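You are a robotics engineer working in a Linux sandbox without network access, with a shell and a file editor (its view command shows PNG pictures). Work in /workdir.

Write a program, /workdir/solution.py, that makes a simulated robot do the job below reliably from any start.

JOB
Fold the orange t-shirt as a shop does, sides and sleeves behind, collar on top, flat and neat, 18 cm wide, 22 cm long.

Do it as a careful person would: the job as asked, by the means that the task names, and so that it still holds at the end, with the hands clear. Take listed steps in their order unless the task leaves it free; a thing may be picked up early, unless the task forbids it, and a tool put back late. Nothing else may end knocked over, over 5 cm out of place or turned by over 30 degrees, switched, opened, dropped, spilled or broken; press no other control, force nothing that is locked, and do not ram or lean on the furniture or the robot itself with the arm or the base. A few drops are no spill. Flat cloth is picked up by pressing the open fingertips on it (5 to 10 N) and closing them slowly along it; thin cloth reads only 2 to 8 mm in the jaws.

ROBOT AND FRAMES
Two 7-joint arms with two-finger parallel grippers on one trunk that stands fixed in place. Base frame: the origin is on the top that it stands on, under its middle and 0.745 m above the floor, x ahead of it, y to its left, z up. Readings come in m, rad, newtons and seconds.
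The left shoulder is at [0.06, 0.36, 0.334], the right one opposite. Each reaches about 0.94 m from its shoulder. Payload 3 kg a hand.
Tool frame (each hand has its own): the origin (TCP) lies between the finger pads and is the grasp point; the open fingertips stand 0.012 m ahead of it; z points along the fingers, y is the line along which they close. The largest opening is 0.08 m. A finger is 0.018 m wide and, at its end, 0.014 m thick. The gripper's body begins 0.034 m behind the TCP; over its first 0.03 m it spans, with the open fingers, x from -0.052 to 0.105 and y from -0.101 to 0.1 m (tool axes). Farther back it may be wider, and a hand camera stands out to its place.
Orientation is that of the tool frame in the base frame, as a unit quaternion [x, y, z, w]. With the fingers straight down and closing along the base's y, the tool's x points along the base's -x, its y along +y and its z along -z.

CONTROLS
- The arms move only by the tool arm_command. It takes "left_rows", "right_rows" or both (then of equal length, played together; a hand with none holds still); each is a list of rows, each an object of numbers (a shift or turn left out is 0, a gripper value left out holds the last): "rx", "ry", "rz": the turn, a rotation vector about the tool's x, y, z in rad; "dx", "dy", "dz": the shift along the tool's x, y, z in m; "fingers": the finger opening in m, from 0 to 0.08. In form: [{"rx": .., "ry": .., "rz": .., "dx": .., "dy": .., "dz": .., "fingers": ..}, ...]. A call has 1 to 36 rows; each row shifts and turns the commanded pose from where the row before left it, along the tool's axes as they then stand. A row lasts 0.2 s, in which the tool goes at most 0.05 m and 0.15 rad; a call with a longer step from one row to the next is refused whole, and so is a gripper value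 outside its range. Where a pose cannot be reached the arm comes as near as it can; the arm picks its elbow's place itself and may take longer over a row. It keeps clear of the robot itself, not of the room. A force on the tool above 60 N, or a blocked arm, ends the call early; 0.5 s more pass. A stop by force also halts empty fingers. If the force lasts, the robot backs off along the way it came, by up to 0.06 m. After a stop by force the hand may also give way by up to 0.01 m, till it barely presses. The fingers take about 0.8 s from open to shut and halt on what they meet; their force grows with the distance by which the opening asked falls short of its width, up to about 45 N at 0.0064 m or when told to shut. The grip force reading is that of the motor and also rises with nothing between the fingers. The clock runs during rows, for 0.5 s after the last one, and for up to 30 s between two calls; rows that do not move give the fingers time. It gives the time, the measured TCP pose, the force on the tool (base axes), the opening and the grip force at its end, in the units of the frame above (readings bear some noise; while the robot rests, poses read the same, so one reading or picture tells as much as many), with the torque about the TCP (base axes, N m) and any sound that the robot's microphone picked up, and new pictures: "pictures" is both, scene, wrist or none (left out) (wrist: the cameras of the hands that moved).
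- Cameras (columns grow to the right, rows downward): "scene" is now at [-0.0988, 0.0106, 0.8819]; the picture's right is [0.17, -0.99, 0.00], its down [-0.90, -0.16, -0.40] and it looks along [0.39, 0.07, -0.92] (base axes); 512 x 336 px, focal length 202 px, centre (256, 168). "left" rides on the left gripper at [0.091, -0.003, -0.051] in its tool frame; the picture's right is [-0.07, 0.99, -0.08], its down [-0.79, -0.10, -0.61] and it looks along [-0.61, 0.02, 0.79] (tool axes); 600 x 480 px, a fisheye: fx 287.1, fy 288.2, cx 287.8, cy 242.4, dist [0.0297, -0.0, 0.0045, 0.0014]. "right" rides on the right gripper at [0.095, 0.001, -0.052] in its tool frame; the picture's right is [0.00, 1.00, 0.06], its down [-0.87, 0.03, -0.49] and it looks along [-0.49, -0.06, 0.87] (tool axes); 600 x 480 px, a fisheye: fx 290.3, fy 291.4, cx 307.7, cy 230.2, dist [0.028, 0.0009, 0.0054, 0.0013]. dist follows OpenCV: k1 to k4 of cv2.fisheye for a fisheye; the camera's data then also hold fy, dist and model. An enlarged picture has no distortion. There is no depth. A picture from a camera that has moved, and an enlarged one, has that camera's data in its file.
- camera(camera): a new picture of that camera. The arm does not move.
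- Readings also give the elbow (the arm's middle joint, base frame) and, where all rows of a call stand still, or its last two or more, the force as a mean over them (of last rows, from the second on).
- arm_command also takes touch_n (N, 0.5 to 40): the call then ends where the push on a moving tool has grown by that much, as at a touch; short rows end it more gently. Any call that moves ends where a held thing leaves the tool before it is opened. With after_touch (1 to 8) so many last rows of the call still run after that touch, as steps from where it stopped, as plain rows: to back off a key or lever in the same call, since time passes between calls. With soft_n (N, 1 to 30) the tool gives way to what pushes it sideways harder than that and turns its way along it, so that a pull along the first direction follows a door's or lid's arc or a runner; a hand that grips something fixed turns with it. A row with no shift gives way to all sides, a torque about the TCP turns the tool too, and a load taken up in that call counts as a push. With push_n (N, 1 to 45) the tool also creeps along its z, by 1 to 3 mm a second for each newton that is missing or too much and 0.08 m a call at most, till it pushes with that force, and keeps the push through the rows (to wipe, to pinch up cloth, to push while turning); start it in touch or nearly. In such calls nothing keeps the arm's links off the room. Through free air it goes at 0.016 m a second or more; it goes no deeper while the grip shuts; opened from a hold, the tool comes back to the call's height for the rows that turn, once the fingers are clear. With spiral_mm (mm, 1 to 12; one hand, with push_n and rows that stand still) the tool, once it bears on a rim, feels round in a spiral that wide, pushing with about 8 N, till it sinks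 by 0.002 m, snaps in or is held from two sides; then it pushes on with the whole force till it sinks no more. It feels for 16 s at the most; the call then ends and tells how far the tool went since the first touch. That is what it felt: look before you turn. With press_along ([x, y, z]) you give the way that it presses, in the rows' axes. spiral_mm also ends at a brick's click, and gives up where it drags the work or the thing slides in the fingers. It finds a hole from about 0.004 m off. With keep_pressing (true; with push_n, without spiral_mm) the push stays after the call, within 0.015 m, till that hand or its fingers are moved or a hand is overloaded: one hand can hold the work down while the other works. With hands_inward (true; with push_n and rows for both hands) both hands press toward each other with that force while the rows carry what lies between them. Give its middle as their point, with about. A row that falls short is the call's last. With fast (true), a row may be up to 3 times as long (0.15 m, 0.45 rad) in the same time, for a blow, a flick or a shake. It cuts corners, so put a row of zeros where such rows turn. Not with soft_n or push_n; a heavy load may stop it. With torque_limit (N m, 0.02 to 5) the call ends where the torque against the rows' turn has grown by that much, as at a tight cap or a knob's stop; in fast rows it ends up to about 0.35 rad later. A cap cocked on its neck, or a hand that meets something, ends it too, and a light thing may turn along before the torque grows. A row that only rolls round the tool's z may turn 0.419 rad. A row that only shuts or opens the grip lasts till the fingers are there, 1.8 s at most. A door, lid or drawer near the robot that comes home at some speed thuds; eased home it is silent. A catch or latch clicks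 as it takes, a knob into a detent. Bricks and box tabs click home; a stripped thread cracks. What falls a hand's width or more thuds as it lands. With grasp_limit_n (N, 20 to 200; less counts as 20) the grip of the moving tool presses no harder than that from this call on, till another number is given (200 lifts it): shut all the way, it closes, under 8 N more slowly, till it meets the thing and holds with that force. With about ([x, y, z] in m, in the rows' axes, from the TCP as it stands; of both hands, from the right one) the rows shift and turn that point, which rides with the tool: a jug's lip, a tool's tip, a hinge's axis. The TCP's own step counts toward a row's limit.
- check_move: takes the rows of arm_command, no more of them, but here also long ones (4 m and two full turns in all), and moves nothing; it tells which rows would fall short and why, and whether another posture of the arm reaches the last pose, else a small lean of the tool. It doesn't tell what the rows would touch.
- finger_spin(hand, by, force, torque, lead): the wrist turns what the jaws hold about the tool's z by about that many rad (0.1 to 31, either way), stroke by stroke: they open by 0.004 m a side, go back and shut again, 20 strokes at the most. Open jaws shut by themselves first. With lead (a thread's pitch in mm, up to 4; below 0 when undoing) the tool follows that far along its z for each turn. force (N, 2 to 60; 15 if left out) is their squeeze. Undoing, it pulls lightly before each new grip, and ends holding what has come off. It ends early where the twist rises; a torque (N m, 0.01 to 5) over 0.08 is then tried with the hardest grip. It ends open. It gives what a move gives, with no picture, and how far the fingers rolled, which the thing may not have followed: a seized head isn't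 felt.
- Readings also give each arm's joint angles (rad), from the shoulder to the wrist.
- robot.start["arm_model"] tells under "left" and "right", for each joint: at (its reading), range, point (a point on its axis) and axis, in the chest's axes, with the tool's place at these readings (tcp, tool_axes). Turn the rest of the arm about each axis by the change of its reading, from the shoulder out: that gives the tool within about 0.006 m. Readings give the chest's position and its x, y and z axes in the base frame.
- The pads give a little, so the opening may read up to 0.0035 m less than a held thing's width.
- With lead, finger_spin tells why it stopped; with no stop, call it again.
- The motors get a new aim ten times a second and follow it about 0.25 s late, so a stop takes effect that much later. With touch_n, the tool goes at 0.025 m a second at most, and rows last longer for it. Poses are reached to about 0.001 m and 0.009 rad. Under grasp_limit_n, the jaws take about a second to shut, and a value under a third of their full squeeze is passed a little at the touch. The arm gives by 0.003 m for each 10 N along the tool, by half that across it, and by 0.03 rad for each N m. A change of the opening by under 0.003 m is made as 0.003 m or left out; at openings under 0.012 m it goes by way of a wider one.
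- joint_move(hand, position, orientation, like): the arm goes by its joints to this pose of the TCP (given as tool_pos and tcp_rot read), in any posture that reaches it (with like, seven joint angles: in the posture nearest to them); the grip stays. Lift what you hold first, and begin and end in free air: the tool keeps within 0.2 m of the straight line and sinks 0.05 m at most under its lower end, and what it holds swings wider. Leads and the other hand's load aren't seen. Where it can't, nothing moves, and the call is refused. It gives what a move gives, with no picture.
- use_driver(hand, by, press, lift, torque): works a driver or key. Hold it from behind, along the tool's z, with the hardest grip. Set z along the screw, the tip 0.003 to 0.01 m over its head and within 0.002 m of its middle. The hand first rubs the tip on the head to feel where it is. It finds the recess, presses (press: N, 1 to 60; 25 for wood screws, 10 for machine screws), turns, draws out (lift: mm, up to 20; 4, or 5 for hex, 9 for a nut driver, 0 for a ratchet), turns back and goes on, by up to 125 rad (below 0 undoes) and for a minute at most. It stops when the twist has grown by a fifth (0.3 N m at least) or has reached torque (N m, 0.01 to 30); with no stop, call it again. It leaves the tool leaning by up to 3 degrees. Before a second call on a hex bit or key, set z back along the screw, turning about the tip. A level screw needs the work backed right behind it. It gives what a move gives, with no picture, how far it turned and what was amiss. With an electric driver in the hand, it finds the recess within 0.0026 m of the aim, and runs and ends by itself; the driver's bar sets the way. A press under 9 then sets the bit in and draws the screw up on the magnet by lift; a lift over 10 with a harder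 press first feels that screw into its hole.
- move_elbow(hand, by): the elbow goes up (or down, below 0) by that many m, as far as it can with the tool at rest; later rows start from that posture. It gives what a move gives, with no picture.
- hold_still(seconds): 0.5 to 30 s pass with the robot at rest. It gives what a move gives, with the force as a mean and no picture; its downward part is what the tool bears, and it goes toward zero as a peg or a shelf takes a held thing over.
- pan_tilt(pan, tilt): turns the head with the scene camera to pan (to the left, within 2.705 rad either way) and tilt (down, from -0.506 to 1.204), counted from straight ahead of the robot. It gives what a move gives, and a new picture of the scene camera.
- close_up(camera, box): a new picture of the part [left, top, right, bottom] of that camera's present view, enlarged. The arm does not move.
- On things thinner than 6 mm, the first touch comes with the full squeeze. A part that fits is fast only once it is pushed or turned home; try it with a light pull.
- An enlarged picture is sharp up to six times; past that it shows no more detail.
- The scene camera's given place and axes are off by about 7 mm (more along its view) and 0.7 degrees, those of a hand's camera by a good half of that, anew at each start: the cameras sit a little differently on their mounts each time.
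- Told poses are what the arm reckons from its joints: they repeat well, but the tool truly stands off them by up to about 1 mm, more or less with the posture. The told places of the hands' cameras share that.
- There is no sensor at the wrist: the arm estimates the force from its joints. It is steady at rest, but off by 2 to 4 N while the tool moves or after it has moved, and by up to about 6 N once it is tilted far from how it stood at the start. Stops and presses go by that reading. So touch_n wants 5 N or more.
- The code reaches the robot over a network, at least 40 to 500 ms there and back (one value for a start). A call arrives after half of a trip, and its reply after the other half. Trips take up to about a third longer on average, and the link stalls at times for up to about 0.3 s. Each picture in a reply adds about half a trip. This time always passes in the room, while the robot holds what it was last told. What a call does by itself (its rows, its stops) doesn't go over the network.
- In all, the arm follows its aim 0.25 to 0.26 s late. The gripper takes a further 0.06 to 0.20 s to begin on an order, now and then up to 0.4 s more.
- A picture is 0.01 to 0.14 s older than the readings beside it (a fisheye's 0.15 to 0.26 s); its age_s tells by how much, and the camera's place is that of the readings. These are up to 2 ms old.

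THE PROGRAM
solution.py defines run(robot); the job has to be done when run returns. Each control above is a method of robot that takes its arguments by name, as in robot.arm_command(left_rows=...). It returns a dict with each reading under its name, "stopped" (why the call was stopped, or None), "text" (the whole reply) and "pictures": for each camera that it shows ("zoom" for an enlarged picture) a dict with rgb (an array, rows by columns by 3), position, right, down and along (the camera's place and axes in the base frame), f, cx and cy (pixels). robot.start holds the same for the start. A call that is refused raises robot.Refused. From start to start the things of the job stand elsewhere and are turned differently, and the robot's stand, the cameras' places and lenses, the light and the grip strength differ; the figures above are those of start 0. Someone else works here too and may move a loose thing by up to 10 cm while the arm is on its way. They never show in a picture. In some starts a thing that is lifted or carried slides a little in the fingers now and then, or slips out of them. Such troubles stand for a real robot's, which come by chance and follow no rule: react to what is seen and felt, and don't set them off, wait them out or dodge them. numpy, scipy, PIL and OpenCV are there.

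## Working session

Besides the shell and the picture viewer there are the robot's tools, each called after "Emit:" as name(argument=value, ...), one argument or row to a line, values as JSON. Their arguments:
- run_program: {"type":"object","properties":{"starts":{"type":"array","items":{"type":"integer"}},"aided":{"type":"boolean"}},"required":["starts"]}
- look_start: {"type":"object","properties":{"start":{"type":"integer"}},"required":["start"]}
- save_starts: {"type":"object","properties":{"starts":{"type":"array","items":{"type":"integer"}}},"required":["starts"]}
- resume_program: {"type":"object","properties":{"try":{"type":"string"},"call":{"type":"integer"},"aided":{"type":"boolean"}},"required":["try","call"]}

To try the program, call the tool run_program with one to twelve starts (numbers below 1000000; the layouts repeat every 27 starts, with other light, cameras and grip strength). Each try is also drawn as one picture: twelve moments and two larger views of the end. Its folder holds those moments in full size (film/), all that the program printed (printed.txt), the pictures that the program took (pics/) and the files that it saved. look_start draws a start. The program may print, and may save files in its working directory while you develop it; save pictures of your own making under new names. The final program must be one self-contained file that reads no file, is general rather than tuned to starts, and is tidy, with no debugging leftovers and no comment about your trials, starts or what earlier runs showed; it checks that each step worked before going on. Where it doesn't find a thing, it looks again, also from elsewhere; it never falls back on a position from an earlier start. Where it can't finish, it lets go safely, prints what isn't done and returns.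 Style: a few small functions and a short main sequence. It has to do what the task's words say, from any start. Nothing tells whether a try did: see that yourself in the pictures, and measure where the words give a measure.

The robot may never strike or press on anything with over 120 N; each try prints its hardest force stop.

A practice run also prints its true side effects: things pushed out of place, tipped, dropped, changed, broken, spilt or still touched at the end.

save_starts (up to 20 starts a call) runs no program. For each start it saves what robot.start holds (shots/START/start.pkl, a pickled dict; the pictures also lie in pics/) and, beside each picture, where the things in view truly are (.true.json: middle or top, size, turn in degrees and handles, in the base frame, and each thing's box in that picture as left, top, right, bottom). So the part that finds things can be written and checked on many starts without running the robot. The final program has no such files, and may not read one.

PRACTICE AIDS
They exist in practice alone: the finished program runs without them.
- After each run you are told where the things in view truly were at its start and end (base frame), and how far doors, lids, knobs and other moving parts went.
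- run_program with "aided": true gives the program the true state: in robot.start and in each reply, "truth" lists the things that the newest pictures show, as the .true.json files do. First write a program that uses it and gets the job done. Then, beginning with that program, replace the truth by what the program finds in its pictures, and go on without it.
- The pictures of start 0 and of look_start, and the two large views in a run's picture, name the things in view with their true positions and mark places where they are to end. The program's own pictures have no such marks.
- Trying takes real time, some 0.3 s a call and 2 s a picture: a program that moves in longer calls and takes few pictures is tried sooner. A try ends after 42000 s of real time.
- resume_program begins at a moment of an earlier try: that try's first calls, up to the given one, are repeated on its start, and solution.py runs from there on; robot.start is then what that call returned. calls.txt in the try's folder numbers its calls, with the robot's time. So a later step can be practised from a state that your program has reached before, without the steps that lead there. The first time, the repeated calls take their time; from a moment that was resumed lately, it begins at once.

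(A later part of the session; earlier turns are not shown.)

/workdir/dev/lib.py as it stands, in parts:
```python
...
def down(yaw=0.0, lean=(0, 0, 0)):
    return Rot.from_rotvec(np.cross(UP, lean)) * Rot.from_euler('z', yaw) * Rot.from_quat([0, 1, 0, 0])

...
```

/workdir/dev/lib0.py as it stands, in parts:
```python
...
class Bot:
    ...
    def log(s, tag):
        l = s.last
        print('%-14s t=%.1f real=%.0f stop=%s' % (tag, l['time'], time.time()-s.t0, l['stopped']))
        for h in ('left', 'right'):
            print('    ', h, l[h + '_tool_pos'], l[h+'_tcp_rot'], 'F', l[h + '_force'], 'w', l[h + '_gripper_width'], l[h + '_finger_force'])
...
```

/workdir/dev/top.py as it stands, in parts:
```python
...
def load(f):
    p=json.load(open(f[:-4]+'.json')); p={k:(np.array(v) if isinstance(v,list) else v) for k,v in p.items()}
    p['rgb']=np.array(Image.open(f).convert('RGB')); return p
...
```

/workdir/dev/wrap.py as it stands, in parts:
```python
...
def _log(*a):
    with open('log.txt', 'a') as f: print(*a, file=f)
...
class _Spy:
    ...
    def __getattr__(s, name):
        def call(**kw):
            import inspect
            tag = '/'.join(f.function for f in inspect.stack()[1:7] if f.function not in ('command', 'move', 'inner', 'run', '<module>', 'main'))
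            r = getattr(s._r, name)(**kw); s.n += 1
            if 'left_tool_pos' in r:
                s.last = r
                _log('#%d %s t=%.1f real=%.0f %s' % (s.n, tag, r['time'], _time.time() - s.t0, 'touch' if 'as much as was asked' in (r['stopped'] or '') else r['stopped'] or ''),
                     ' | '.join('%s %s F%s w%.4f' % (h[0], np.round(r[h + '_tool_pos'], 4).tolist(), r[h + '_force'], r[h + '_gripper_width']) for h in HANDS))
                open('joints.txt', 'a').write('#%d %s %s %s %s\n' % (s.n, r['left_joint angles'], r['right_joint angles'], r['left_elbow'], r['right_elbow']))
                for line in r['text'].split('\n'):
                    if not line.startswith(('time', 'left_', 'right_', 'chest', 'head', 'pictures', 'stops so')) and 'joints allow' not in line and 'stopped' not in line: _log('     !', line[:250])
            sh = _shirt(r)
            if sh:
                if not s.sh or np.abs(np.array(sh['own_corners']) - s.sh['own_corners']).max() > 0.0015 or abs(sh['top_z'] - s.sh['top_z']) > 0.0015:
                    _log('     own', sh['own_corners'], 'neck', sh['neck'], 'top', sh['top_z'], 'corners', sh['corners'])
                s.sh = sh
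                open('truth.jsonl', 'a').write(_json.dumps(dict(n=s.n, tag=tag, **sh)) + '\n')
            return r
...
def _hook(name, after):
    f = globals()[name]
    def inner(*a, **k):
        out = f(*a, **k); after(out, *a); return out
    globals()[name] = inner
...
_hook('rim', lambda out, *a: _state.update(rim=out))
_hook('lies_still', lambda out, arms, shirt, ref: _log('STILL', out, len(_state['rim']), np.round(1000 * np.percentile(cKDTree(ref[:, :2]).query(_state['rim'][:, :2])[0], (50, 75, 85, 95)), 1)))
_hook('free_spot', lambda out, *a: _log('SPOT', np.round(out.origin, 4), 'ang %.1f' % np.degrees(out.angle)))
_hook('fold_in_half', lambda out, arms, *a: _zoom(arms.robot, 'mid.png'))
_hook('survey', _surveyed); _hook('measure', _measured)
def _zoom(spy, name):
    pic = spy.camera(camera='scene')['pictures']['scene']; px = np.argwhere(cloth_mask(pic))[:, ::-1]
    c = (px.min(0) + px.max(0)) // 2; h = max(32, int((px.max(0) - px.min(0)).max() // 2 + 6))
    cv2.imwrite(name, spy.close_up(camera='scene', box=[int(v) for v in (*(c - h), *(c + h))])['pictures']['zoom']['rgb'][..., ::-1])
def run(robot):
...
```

```bash
cd /workdir; cp dev/main.py dev/main_021.py; cat > dev/main.py <<'EOF'
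"""Fold an orange t-shirt that lies open and face up, the way a shop does.

The shirt is never turned over. Both hands pinch it on a fold line, lift it till it hangs, and lay it
down so that the hanging ends land underneath: first the lower half, then the sides and sleeves.
Lengths are in metres. A hand pose is (x, y, z, yaw, pitch, roll), counted from fingers straight down.
"""
from collections import namedtuple
from contextlib import suppress

import cv2
import numpy as np
from scipy.ndimage import binary_fill_holes
from scipy.optimize import least_squares
from scipy.spatial import cKDTree
from scipy.spatial.transform import Rotation
from scipy.stats import siegelslopes

WIDTH, LENGTH, TOLERANCE = 0.18, 0.22, 0.02

# Half of a t-shirt's cut as (distance from the hem, distance from the middle); its scale is fitted.
CUT = np.array([(0.0, 0.0), (0.0, 0.166), (0.262, 0.166), (0.247, 0.205), (0.341, 0.264),
                (0.396, 0.169), (0.439, 0.064), (0.449, 0.056), (0.437, 0.034), (0.436, 0.0)])
WAIST, WAIST_GRIP, SIDE_GRIP = 0.228, 0.14, -0.078

# Ways of the hands as (distance from the spot where the shirt is laid, height above the table).
HALF_HANG = [(0.0, 0.255)]
HALF_DOWN = [(0.0, 0.214), (-0.057, 0.193), (-0.123, 0.14), (-0.222, 0.03)]
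SIDES_HANG = [(-0.03, 0.385), (-0.10, 0.375)]
SIDES_OUT = [(-0.10, 0.32), (0.115, 0.147), (0.135, 0.14)]
SIDES_OVER = [(0.092, 0.17)]
SIDES_DOWN = [(0.003, 0.079), (-0.03, 0.056), (-0.052, 0.037)]

HANDS = ("left", "right")
FINGERS_DOWN = Rotation.from_quat([0, 1, 0, 0])
PARKED = {"left": [0.36, 0.36, 0.36, -np.pi / 2, 0, 0], "right": [0.33, -0.27, 0.36, np.pi / 2, 0, 0]}
ELBOW_OUT = [-0.7, 0.8, 1.45, 2.1, -0.75, 1.25, -2.05]  # leaves room beside the left arm for the right
LEFT_SHOULDER, LEAST_REACH, HAND_ROOM = np.array([0.06, 0.36]), 0.295, 0.135
OPENING, HOVER, PINCH_HEIGHT = 0.065, 0.12, 0.016
ANY_CLOTH, ONE_LAYER, TWO_LAYERS = 0.0012, 0.0022, 0.005  # least readings of the shut jaws
ATTEMPTS = [(7, 0.014), (9, 0.018), (10, 0.022)]  # press of a pinch in N, and how far the cloth may have moved
FINGER_ROW = 300  # a hand's own fingers show below this row of its pictures
MOUNT_SPREAD = [0.004, 0.004, 0.008, 0.007, 0.007, 0.007]

Shirt = namedtuple("Shirt", "frame scale mount")


class Unfinished(Exception):
    """A step has failed; the message tells how."""


class Frame:
    """A place and heading on the table, with coordinates (along, left, up)."""

    def __init__(self, origin, angle):
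        self.origin, self.angle = np.array(origin), angle
        self.axes = Rotation.from_euler("z", angle).as_matrix().T

    def at(self, along, left=0.0, up=0.0):
        return self.origin + np.array([along, left, up]) @ self.axes

    def local(self, points):
        return (points - self.origin) @ self.axes.T

    def pose(self, along, left, up, turn=0.0, lean=0.0):
        """A hand pose; lean tips the top of the hand ahead."""
        return np.r_[self.at(along, left, up), self.angle + turn, lean * self.axes[0, :2] * [1, -1]]


# ---------------------------------------------------------------- moving

def attitude(pose):
    return Rotation.from_euler("zyx", pose[3:]) * FINGERS_DOWN


def row_between(start, end):
    to_tool = attitude(start).inv()
    change = np.r_[to_tool.apply(end[:3] - start[:3]), (to_tool * attitude(end)).as_rotvec()]
    return dict(zip(("dx", "dy", "dz", "rx", "ry", "rz"), change.tolist()))


def paced(ways, step):
    """Cut the hands' ways into rows that keep time with each other, and start and end gently."""
    legs = np.diff(ways, axis=1)
    rows = np.maximum(np.linalg.norm(legs[..., :3], axis=2) / step, np.abs(legs[..., 3:]).sum(axis=2) / 0.14)
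    marks = np.r_[0, np.cumsum(rows.max(axis=0) + 1e-6)]
    pace = np.convolve(np.ones(int(np.ceil(marks[-1]))), np.ones(4))
    times = np.r_[0, np.cumsum(pace)] / pace.sum() * marks[-1]
    return [np.column_stack([np.interp(times, marks, values) for values in way.T]) for way in ways]


class Arms:
    """Both hands, with their commanded poses and the latest readings."""

    def __init__(self, robot):
        self.robot, self.reading = robot, robot.start
        self.pose = {hand: np.zeros(6) for hand in HANDS}
        self.follow(HANDS, 0.0)

    def follow(self, hands, slack):
        """Take over the measured pose where it has left the commanded one."""
        for hand in hands:
            angles = (Rotation.from_quat(self.reading[hand + "_tcp_rot"]) * FINGERS_DOWN).as_euler("zyx")
            shift = self.reading[hand + "_tool_pos"] - self.pose[hand][:3]
            turn = (angles - self.pose[hand][3:] + np.pi) % (2 * np.pi) - np.pi
            self.pose[hand] = self.pose[hand] + np.r_[shift * (np.linalg.norm(shift) > slack),
                                                      turn * (np.linalg.norm(turn) > 0.025)]

    def note(self, reading, hands, in_touch=False):
        """Keep the readings of a move, which may end early only where it is meant to touch."""
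        self.reading = reading
        self.follow(hands, 0.0 if in_touch else 0.003)
        if reading["stopped"] and not in_touch:
            raise Unfinished(f"a move was stopped ({reading['stopped']})")
        if "out of reach" in reading["text"]:
            raise Unfinished("a place is out of reach")

    def command(self, rows, **options):
        reading = self.robot.arm_command(**{hand + "_rows": rows[hand] for hand in rows}, **options)
        self.note(reading, rows, "touch_n" in options or "push_n" in options)

    def move(self, ways, step=0.045, fingers=None, **options):
        """Take each named hand to a pose, or through a list of poses."""
        paths = dict(zip(ways, paced([np.vstack([self.pose[hand], ways[hand]]) for hand in ways], step)))
        grip = {} if fingers is None else {"fingers": fingers}
        for first in range(0, max(map(len, paths.values())) - 1, 36):
            rows = {}
            for hand, path in paths.items():
                part = path[first:first + 37]
                rows[hand] = [{**row_between(*pair), **grip} for pair in zip(part, part[1:])]
                self.pose[hand] = part[-1]
            self.command(rows, **options)
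            if self.reading["stopped"]:
                break

    def swing(self, hand, pose, posture):
        """Take a hand to a pose by its joints, in the arm posture nearest to the given one."""
        reading = self.robot.joint_move(hand=hand, position=pose[:3].tolist(),
                                        orientation=attitude(pose).as_quat().tolist(), like=posture)
        self.pose[hand] = pose
        self.note(reading, [hand])

    def to_height(self, hands, z, **options):
        self.move({hand: np.r_[self.pose[hand][:2], z, self.pose[hand][3:]] for hand in hands}, **options)

    def touch(self, hand):
        self.to_height([hand], self.pose[hand][2] - 0.07, step=0.004, touch_n=6)
        if not self.reading["stopped"]:
            raise Unfinished("the fingers did not meet the cloth")

    def jaws(self, widths, **options):
        self.command(dict.fromkeys(HANDS, [{"fingers": float(width)} for width in widths]), **options)

    def holding(self, thickness=ANY_CLOTH):
        return tuple(hand for hand in HANDS if thickness < self.reading[hand + "_gripper_width"] < 0.02)

    def picture(self):
        self.command({"left": [{}]}, pictures="wrist")
        return self.reading["pictures"]["left"]

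    def park(self):
        self.to_height(HANDS, 0.3, fingers=OPENING)
        for hand in reversed(HANDS):
            self.move({hand: PARKED[hand]})


# ---------------------------------------------------------------- seeing

def on_table(picture, pixels, z, mount=np.zeros(6)):
    """Where the pixels' rays meet the level z. mount corrects the camera's told place and axes."""
    xy = (pixels - [picture["cx"], picture["cy"]]) / [picture["f"], picture.get("fy", picture["f"])]
    ahead = np.ones(len(xy))
    if picture.get("model") == "fisheye":
        angle = radius = np.linalg.norm(xy, axis=1) + 1e-9
        for _ in range(6):
            angle = radius / np.polyval([*picture["dist"][::-1], 1], angle ** 2)
        ahead = radius / np.tan(angle)
    axes = np.array([picture["right"], picture["down"], picture["along"]])
    place = picture["position"] + mount[:3] @ axes
    rays = np.c_[xy, ahead] @ Rotation.from_rotvec(mount[3:]).as_matrix().T @ axes
    return place + rays * (z - place[2]) / np.minimum(rays[:, 2:], -1e-3)


def cloth_mask(picture):
    """The orange patch of a picture that has the most colour in it, its print included."""
    red, _, blue = cv2.split(cv2.GaussianBlur(picture["rgb"].astype(np.float32), (0, 0), 0.8))
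    orange = ((red - blue) / (red + blue + 20) > 0.2).astype(np.uint8)
    orange = cv2.morphologyEx(orange, cv2.MORPH_OPEN, np.ones((3, 3)))
    patches = cv2.connectedComponents(orange)[1]
    best = np.bincount(patches.ravel(), (orange * (red - blue) ** 2).ravel()).argmax()
    return binary_fill_holes(orange * (patches == best)).astype(np.uint8)


def cloth_edge(picture):
    """Pixels on the cloth's rim, without those where only the view ends."""
    border = cv2.morphologyEx(cloth_mask(picture), cv2.MORPH_GRADIENT, np.ones((3, 3)))
    pixels = np.argwhere(border)[::5, ::-1]
    return pixels[np.linalg.norm(pixels - [picture["cx"], picture["cy"]], axis=1) < 1.05 * picture["f"]]


def outline(shirt):
    """Points all round the open shirt."""
    side = np.vstack([np.linspace(a, b, int(np.linalg.norm(b - a) / 0.0004)) for a, b in zip(CUT, CUT[1:])])
    return shirt.frame.origin + shirt.scale * np.vstack([side, side * [1, -1]]) @ shirt.frame.axes[:2]


def gaps(points, line):
    """How far each point lies from the nearest point of a line, seen from above."""
    return cKDTree(line[:, :2]).query(points[:, :2])[0]


def fit_shirt(pictures):
    """Fit the open shirt and the hand camera's mounting error together; None if they don't fit."""
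    views = [(picture, cloth_edge(picture)) for picture in pictures]
    if min(len(edge) for _, edge in views) < 50:
        return None
    middle = on_table(*views[0], 0.0).mean(axis=0)
    guess = np.r_[middle[0] - 0.25, middle[1], 0.0, 0.0, 1.0, np.zeros(6)]
    spread = np.r_[0.1, 0.1, 0.01, 0.4, 0.03, MOUNT_SPREAD]

    def shirt(values):
        return Shirt(Frame(values[:3], values[3]), values[4], values[5:])

    def errors(values):
        return gaps(np.vstack([on_table(*view, values[2], values[5:]) for view in views]), outline(shirt(values)))

    def misfit(values, reach):
        return np.r_[np.sin(np.arctan(errors(values) / reach)), 0.5 * (values - guess) / spread]

    best = guess
    for reach in (0.15, 0.03, 0.006):
        best = least_squares(misfit, best, x_scale=spread, max_nfev=20, args=(reach,)).x
    return shirt(best) if np.percentile(errors(best), 80) < 0.012 else None


def waist(shirt):
    """A frame on the line at which the open shirt is folded in half."""
    return Frame(shirt.frame.at(WAIST * shirt.scale), shirt.frame.angle)


def table_features(picture, shirt, contrast):
    """Points of the table's level at which the picture shows an edge other than the shirt's."""
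    light = np.log(cv2.GaussianBlur(picture["rgb"].astype(np.float32), (0, 0), 1.0) + 10)
    steps = cv2.morphologyEx(light, cv2.MORPH_GRADIENT, np.ones((5, 5))).max(axis=2)
    steps[cv2.dilate(cloth_mask(picture), np.ones((13, 13))) > 0] = 0
    return on_table(picture, np.argwhere(steps > contrast)[:, ::-1], shirt.frame.origin[2], shirt.mount)


def find_wall(picture, shirt):
    """A frame on the table's far edge that faces the wall behind it."""
    points = table_features(picture, shirt, 0.5)
    chest = shirt.frame.at(0.35)
    points = points[points[:, 0] > chest[0]]
    lanes = chest[1] + np.linspace(-0.18, 0.18, 19)
    ends = [points[np.abs(points[:, 1] - y) < 0.005, 0].min(initial=1.0) for y in lanes]
    slope, x = siegelslopes(ends, lanes)
    return Frame([x, 0.0, chest[2]], -np.arctan(slope))


def find_corner(picture, shirt, wall):
    """The far right corner of the free table, between the wall and the things beside the shirt."""
    points = table_features(picture, shirt, 0.28)
    clutter = wall.local(points[(points[:, 0] > 0.22) & (points[:, 1] < waist(shirt).origin[1])])
    return Frame(wall.at(0.0, clutter[clutter[:, 0] < -0.04, 1].max(initial=-1.0)), wall.angle)


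def glimpse(arms):
    """The rough middle of the shirt by the head camera, which looks around if need be."""
    for pan in (None, 0.0, 0.7, -0.7):
        if pan is None:
            reply = arms.robot.camera(camera="scene")
        else:
            arms.move({"left": PARKED["left"]})
            reply = arms.robot.pan_tilt(pan=pan, tilt=1.1)
        picture = reply["pictures"]["scene"]
        points = on_table(picture, np.argwhere(cloth_mask(picture))[:, ::-1], 0.0)
        points = points[(points[:, 0] > 0) & (np.linalg.norm(points, axis=1) < 0.85)]
        if len(points) > 400:
            return Frame(points.mean(axis=0), 0.0)
    raise Unfinished("no orange shirt is in sight")


def survey(arms):
    """Find the open shirt and the free part of the table, from three views of the left hand's camera."""
    for _ in range(3):
        middle, pictures = glimpse(arms), []
        for along, up, turn in ((0.055, 0.37, -np.pi), (-0.06, 0.37, 0.0), (0.08, 0.26, 0.0)):
            arms.move({"left": middle.pose(along, 0.0, up, turn)}, fingers=OPENING)
            pictures.append(arms.picture())
        shirt = fit_shirt(pictures)
        if shirt:
            return shirt, find_corner(pictures[1], shirt, find_wall(pictures[2], shirt))
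        arms.move({"left": PARKED["left"]})
    raise Unfinished("it does not lie open and flat")


def rim(arms, shirt, last_row=np.inf):
    """The cloth's rim on the table, as the left hand's camera now sees it."""
    picture = arms.picture()
    edge = cloth_edge(picture)
    return on_table(picture, edge[edge[:, 1] < last_row], shirt.frame.origin[2] + 0.006, shirt.mount)


def lies_still(arms, shirt, earlier_rim, slack):
    """Whether the cloth under the hovering hands is still where it was seen."""
    points = rim(arms, shirt, FINGER_ROW)
    return len(points) > 50 and np.percentile(gaps(points, earlier_rim), 80) < slack


def near_edge(points, rough):
    """A frame on the middle of the rim's straight edge toward the robot."""
    turn = np.radians(cv2.minAreaRect(points[:, :2].astype(np.float32))[2]) - rough.angle
    frame = Frame(rough.origin, rough.angle + (turn + np.pi / 4) % (np.pi / 2) - np.pi / 4)
    for _ in range(2):
        along, left, _ = frame.local(points).T
        edge = along < along.min() + 0.02
        slope, offset = siegelslopes(along[edge], left[edge])
        middle = (left[edge].min() + left[edge].max()) / 2
        frame = Frame(frame.at(offset + slope * middle, middle), frame.angle - np.arctan(slope))
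    return frame


def find_fold(arms, shirt, place):
    """Look down on the folded shirt: a frame on the middle of its waist fold, and its rim."""
    for _ in range(3):
        arms.move({"left": place.pose(0.03, 0.0, 0.33, lean=0.2)})
        points = rim(arms, shirt)
        if len(points) > 50 and np.linalg.norm(points.mean(axis=0) - place.origin) < 0.06:
            return near_edge(points, place), points
        arms.move({"left": PARKED["left"]})
        place = Frame(glimpse(arms).at(0.0, up=place.origin[2]), place.angle)
    raise Unfinished("it was lost from sight")


# ---------------------------------------------------------------- folding

def waist_grips(frame, way, lean=0.0):
    """Poses with the hands side by side on the waist; they lean ahead as they come back toward the robot."""
    return {hand: [frame.pose(along, side * WAIST_GRIP, up, -side * np.pi / 2, -lean * along / LENGTH)
                   for along, up in way] for hand, side in zip(HANDS, (1, -1))}


def side_grips(frame, way):
    """Poses with the left hand at the shoulder and the right at the waist fold, leaning apart."""
    return {"left": [frame.pose(LENGTH / 2 - 0.04, left, up, -np.pi, 0.15) for left, up in way],
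            "right": [frame.pose(0.016 - LENGTH / 2, left, up, 0.0, -0.15) for left, up in way]}


def free_spot(arms, corner, wish, room, turn=0.0):
    """The place nearest the wish that has this room ahead and to the right, at the level that the hands feel."""
    along, left, _ = corner.local(np.r_[wish, 0.0])
    level = np.mean([arms.pose[hand][2] for hand in HANDS]) - PINCH_HEIGHT
    return Frame(np.r_[corner.at(min(along, -room[0]), max(left, room[1]))[:2], level], corner.angle + turn)


def shift_needed(shirt, corner):
    """How far the open shirt must go ahead and to the left so that both hands can take it."""
    left = max(0.0, HAND_ROOM - corner.local(waist(shirt).at(0.0, -WAIST_GRIP))[1])
    x, y = waist(shirt).at(0.0, WAIST_GRIP + left)[:2] - LEFT_SHOULDER
    shift = np.array([np.sqrt(max(0.0, LEAST_REACH ** 2 - y ** 2)) - x, left])
    return np.where(shift > 0, shift + 0.015, 0.0)


def slide(arms, shirt, shift):
    """Draw the open shirt along the table under the spread fingertips."""
    track = Frame(waist(shirt).at(0.012), np.arctan2(shift[1], shift[0]))
    turn = -np.pi if track.angle > np.pi / 4 else 0.0
    arms.move({"left": [track.pose(0.1, 0.0, up, turn) for up in (0.15, 0.04)]}, fingers=0.08)
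    arms.touch("left")
    arms.move({"left": arms.pose["left"] + np.r_[shift, 0, 0, 0, 0]}, step=0.008, push_n=6)
    arms.park()


def make_room(arms):
    """Find the open shirt, and slide it until both hands have room to take it."""
    for _ in range(4):
        shirt, corner = survey(arms)
        shift = shift_needed(shirt, corner)
        if not shift.any():
            return shirt, corner
        slide(arms, shirt, shift)
    raise Unfinished("it could not be slid to a free place")


def pinch(arms, force, thickness):
    """Gather the cloth under the hovering hands into their jaws; spread it again unless both have enough."""
    arms.to_height(HANDS, arms.pose["left"][2] - HOVER + 0.045)
    for hand in HANDS:
        arms.touch(hand)
    widths = np.linspace(OPENING, 0.014, 7)
    arms.jaws([*widths, 0.0], push_n=force)
    if arms.reading["stopped"]:
        arms.jaws([0.0], push_n=force)
    if arms.holding(thickness) == HANDS:
        return True
    arms.jaws(widths[::-1], push_n=force)
    return False


def carry(arms, grips):
    arms.move(grips, step=0.021)
    if arms.holding() != HANDS:
        raise Unfinished("it slipped out of the fingers")


def release(arms, away):
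    """Open the jaws and draw them off the fold, toward its outside."""
    arms.jaws([0.028, 0.028])
    arms.move({hand: arms.pose[hand] + np.r_[0.01 * away[:2], 0.05, 0, 0, 0] for hand in HANDS}, step=0.02)
    arms.park()


def take_waist(arms):
    """Pinch the open shirt near both ends of its waist line."""
    for force, slack in ATTEMPTS:
        shirt, corner = make_room(arms)
        for hand, above in waist_grips(waist(shirt), [(0.0, 2 * HOVER)]).items():
            arms.move({hand: above})
        arms.move(waist_grips(waist(shirt), [(0.0, HOVER)]))
        if lies_still(arms, shirt, outline(shirt), slack) and pinch(arms, force, ONE_LAYER):
            return shirt, corner
        arms.park()
    raise Unfinished("it could not be picked up")


def fold_in_half(arms, shirt, corner):
    """Lay the held shirt down with its lower half underneath."""
    spot = free_spot(arms, corner, wish=(0.60, 0.07), room=(0.115, WAIST_GRIP + HAND_ROOM + 0.01))
    reach = np.linalg.norm(spot.at(-LENGTH, WAIST_GRIP)[:2] - LEFT_SHOULDER)
    lean = np.interp(reach - LEAST_REACH, (-0.03, 0.03), (0.3, 0.0))
    carry(arms, waist_grips(waist(shirt), [(0.055, 0.13)]))
    for way in (HALF_HANG, HALF_DOWN):
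        carry(arms, waist_grips(spot, way, lean))
    release(arms, -spot.axes[0])
    return Frame(spot.at(-0.13), spot.angle)


def take_side(arms, shirt, place):
    """Pinch both layers of the halved shirt at the ends of its right fold line."""
    for force, slack in ATTEMPTS:
        fold, points = find_fold(arms, shirt, place)
        if abs(fold.local(points)[:, 0].max() - LENGTH) > 2 * TOLERANCE:
            raise Unfinished("its lower half does not lie behind the chest, and its sides are still open")
        place = Frame(fold.at(LENGTH / 2), fold.angle)
        above = side_grips(place, [(SIDE_GRIP, 2 * HOVER)])
        arms.swing("left", above["left"][0], ELBOW_OUT)
        arms.move({"right": above["right"]})
        arms.move(side_grips(place, [(SIDE_GRIP, HOVER)]))
        if lies_still(arms, shirt, points, slack) and pinch(arms, force, TWO_LAYERS):
            return place
        arms.park()
    raise Unfinished("it could not be picked up again, so its sides are still open")


def fold_sides(arms, place, corner):
    """Lay the held shirt down with both sides and sleeves underneath, turned so that the arms have room."""
    spot = free_spot(arms, corner, wish=(0.46, 0.07), room=(0.23, 0.24), turn=0.5)
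    carry(arms, side_grips(place, [(SIDE_GRIP, 0.08), (-0.02, 0.3)]))
    for way in (SIDES_HANG, SIDES_OUT, SIDES_OVER, SIDES_DOWN):
        carry(arms, side_grips(spot, way))
    release(arms, -spot.axes[1])
    return spot


def check_size(arms, shirt, place, tolerance):
    """Measure the folded shirt, and give the frame on its waist fold."""
    fold, points = find_fold(arms, shirt, place)
    length, width, _ = np.ptp(fold.local(points), axis=0)
    print(f"The folded shirt is {100 * width:.1f} cm wide and {100 * length:.1f} cm long.")
    if max(abs(width - WIDTH), abs(length - LENGTH)) > tolerance:
        raise Unfinished("it does not have the size asked for")
    return fold


def pat_flat(arms, fold):
    """Press both ends of the thick waist fold down with the spread fingertips."""
    for left in (0.026, -0.026):
        arms.move({"left": [fold.pose(0.015, left, up) for up in (0.075, 0.055)]}, fingers=0.08)
        arms.touch("left")
        arms.move({"left": fold.pose(0.015, left, 0.075)}, step=0.02)


def let_go(arms):
    """Put down what is still held, open the hands and lift them clear."""
    with suppress(Unfinished, arms.robot.Refused):
        if arms.holding():
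            arms.to_height(arms.holding(), 0.06, step=0.005, touch_n=10)
    for hand in HANDS:
        with suppress(Unfinished, arms.robot.Refused):
            arms.command({hand: [{"fingers": OPENING}]})
    with suppress(Unfinished, arms.robot.Refused):
        arms.park()


def run(robot):
    arms = Arms(robot)
    try:
        arms.move({"right": PARKED["right"]}, fingers=OPENING)
        shirt, corner = take_waist(arms)
        place = fold_in_half(arms, shirt, corner)
        place = take_side(arms, shirt, place)
        place = fold_sides(arms, place, corner)
        pat_flat(arms, check_size(arms, shirt, place, 2 * TOLERANCE))
        check_size(arms, shirt, place, TOLERANCE)
        arms.park()
    except (Unfinished, robot.Refused) as problem:
        let_go(arms)
        print(f"The shirt is not folded as asked: {problem}.")
EOF
python - <<'EOF'
w=open('/workdir/dev/wrap.py').read()
w=w.replace("_hook('measure',","_hook('find_fold',").replace("lambda out, arms, shirt, ref:","lambda out, arms, shirt, ref, slack:").replace("('command', 'move', 'inner',","('command', 'jaws', 'move', 'inner',")
w=w.replace("box=[int(v) for v in (*(c - h), *(c + h))]","box=np.clip([*(c - h), *(c + h)], 0, [512, 336, 512, 336]).astype(int).tolist()")
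open('/workdir/dev/wrap.py','w').write(w)
EOF
cat > dev/t9.py <<'EOF'
import sys,glob,time,pickle; sys.path.insert(0,'/workdir/dev')
from top import *
from main import *
from multiprocessing import Pool
def tf(sh):
    c=np.array(sh['own_corners']); hem=(c[0]+c[1])/2; d=np.array(sh['neck'])-hem
    return Frame(hem,np.arctan2(d[1],d[0]))
def one(R):
    T=tf(json.loads(open(R+'/truth.jsonl').readline())); pics=[load(f) for f in sorted(glob.glob(R+'/pics/*left.png'))[1:4]]
    t=time.process_time(); s=fit_shirt(pics); return [*(1000*T.local(s.frame.at(0.223*s.scale))-[223,0,0]),np.degrees(s.frame.angle-T.angle),100*(s.scale-1),time.process_time()-t]
E=Pool(8).map(one,sorted(glob.glob('runs/01[5789]_*')+glob.glob('runs/021_*')))
print(len(E),np.round(np.mean(E,0),2),np.round(np.std(E,0),2),np.round(np.abs(E).max(0),2))
EOF
OMP_NUM_THREADS=1 python dev/t9.py
cat > dev/v2.py <<'EOF'

def _once(name, when, replace):
    f = globals()[name]; n = [0]
    def inner(*a):
        n[0] += 1
        if n[0] == when: _log('INJECT', name); return f(*replace(*a))
        return f(*a)
    globals()[name] = inner
def _variant(robot):
    s = int(_os.getcwd().split('start')[-1]) % 27
    if s in (7, 21): _log('VARIANT pinch1'); _once('pinch', 1, lambda arms, force, t: (arms, force, 0.019))
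    elif s in (11, 23, 13): _log('VARIANT pinch2'); _once('pinch', 2, lambda arms, force, t: (arms, force, 0.019))
    elif s == 5: _log('VARIANT still'); [_once('lies_still', k, lambda arms, shirt, ref, slack: (arms, shirt, ref + [0, 0.03, 0], slack)) for k in (1, 3)]
EOF
cat dev/main.py dev/wrap.py dev/v2.py > solution.py; python -c "
import solution
print([27*(300+7*i)+l for i,l in enumerate((7,21,11,23,13,5,2,6,18,26,8,16))])"
```

```text
60 [-0.89 -0.19  4.12  0.04 -0.71  1.01] [0.57 0.84 2.93 0.14 0.34 0.09] [ 2.07  3.01 10.38  0.34  1.32  1.24]
[8107, 8310, 8489, 8690, 8869, 9050, 9236, 9429, 9630, 9827, 9998, 10195]
```

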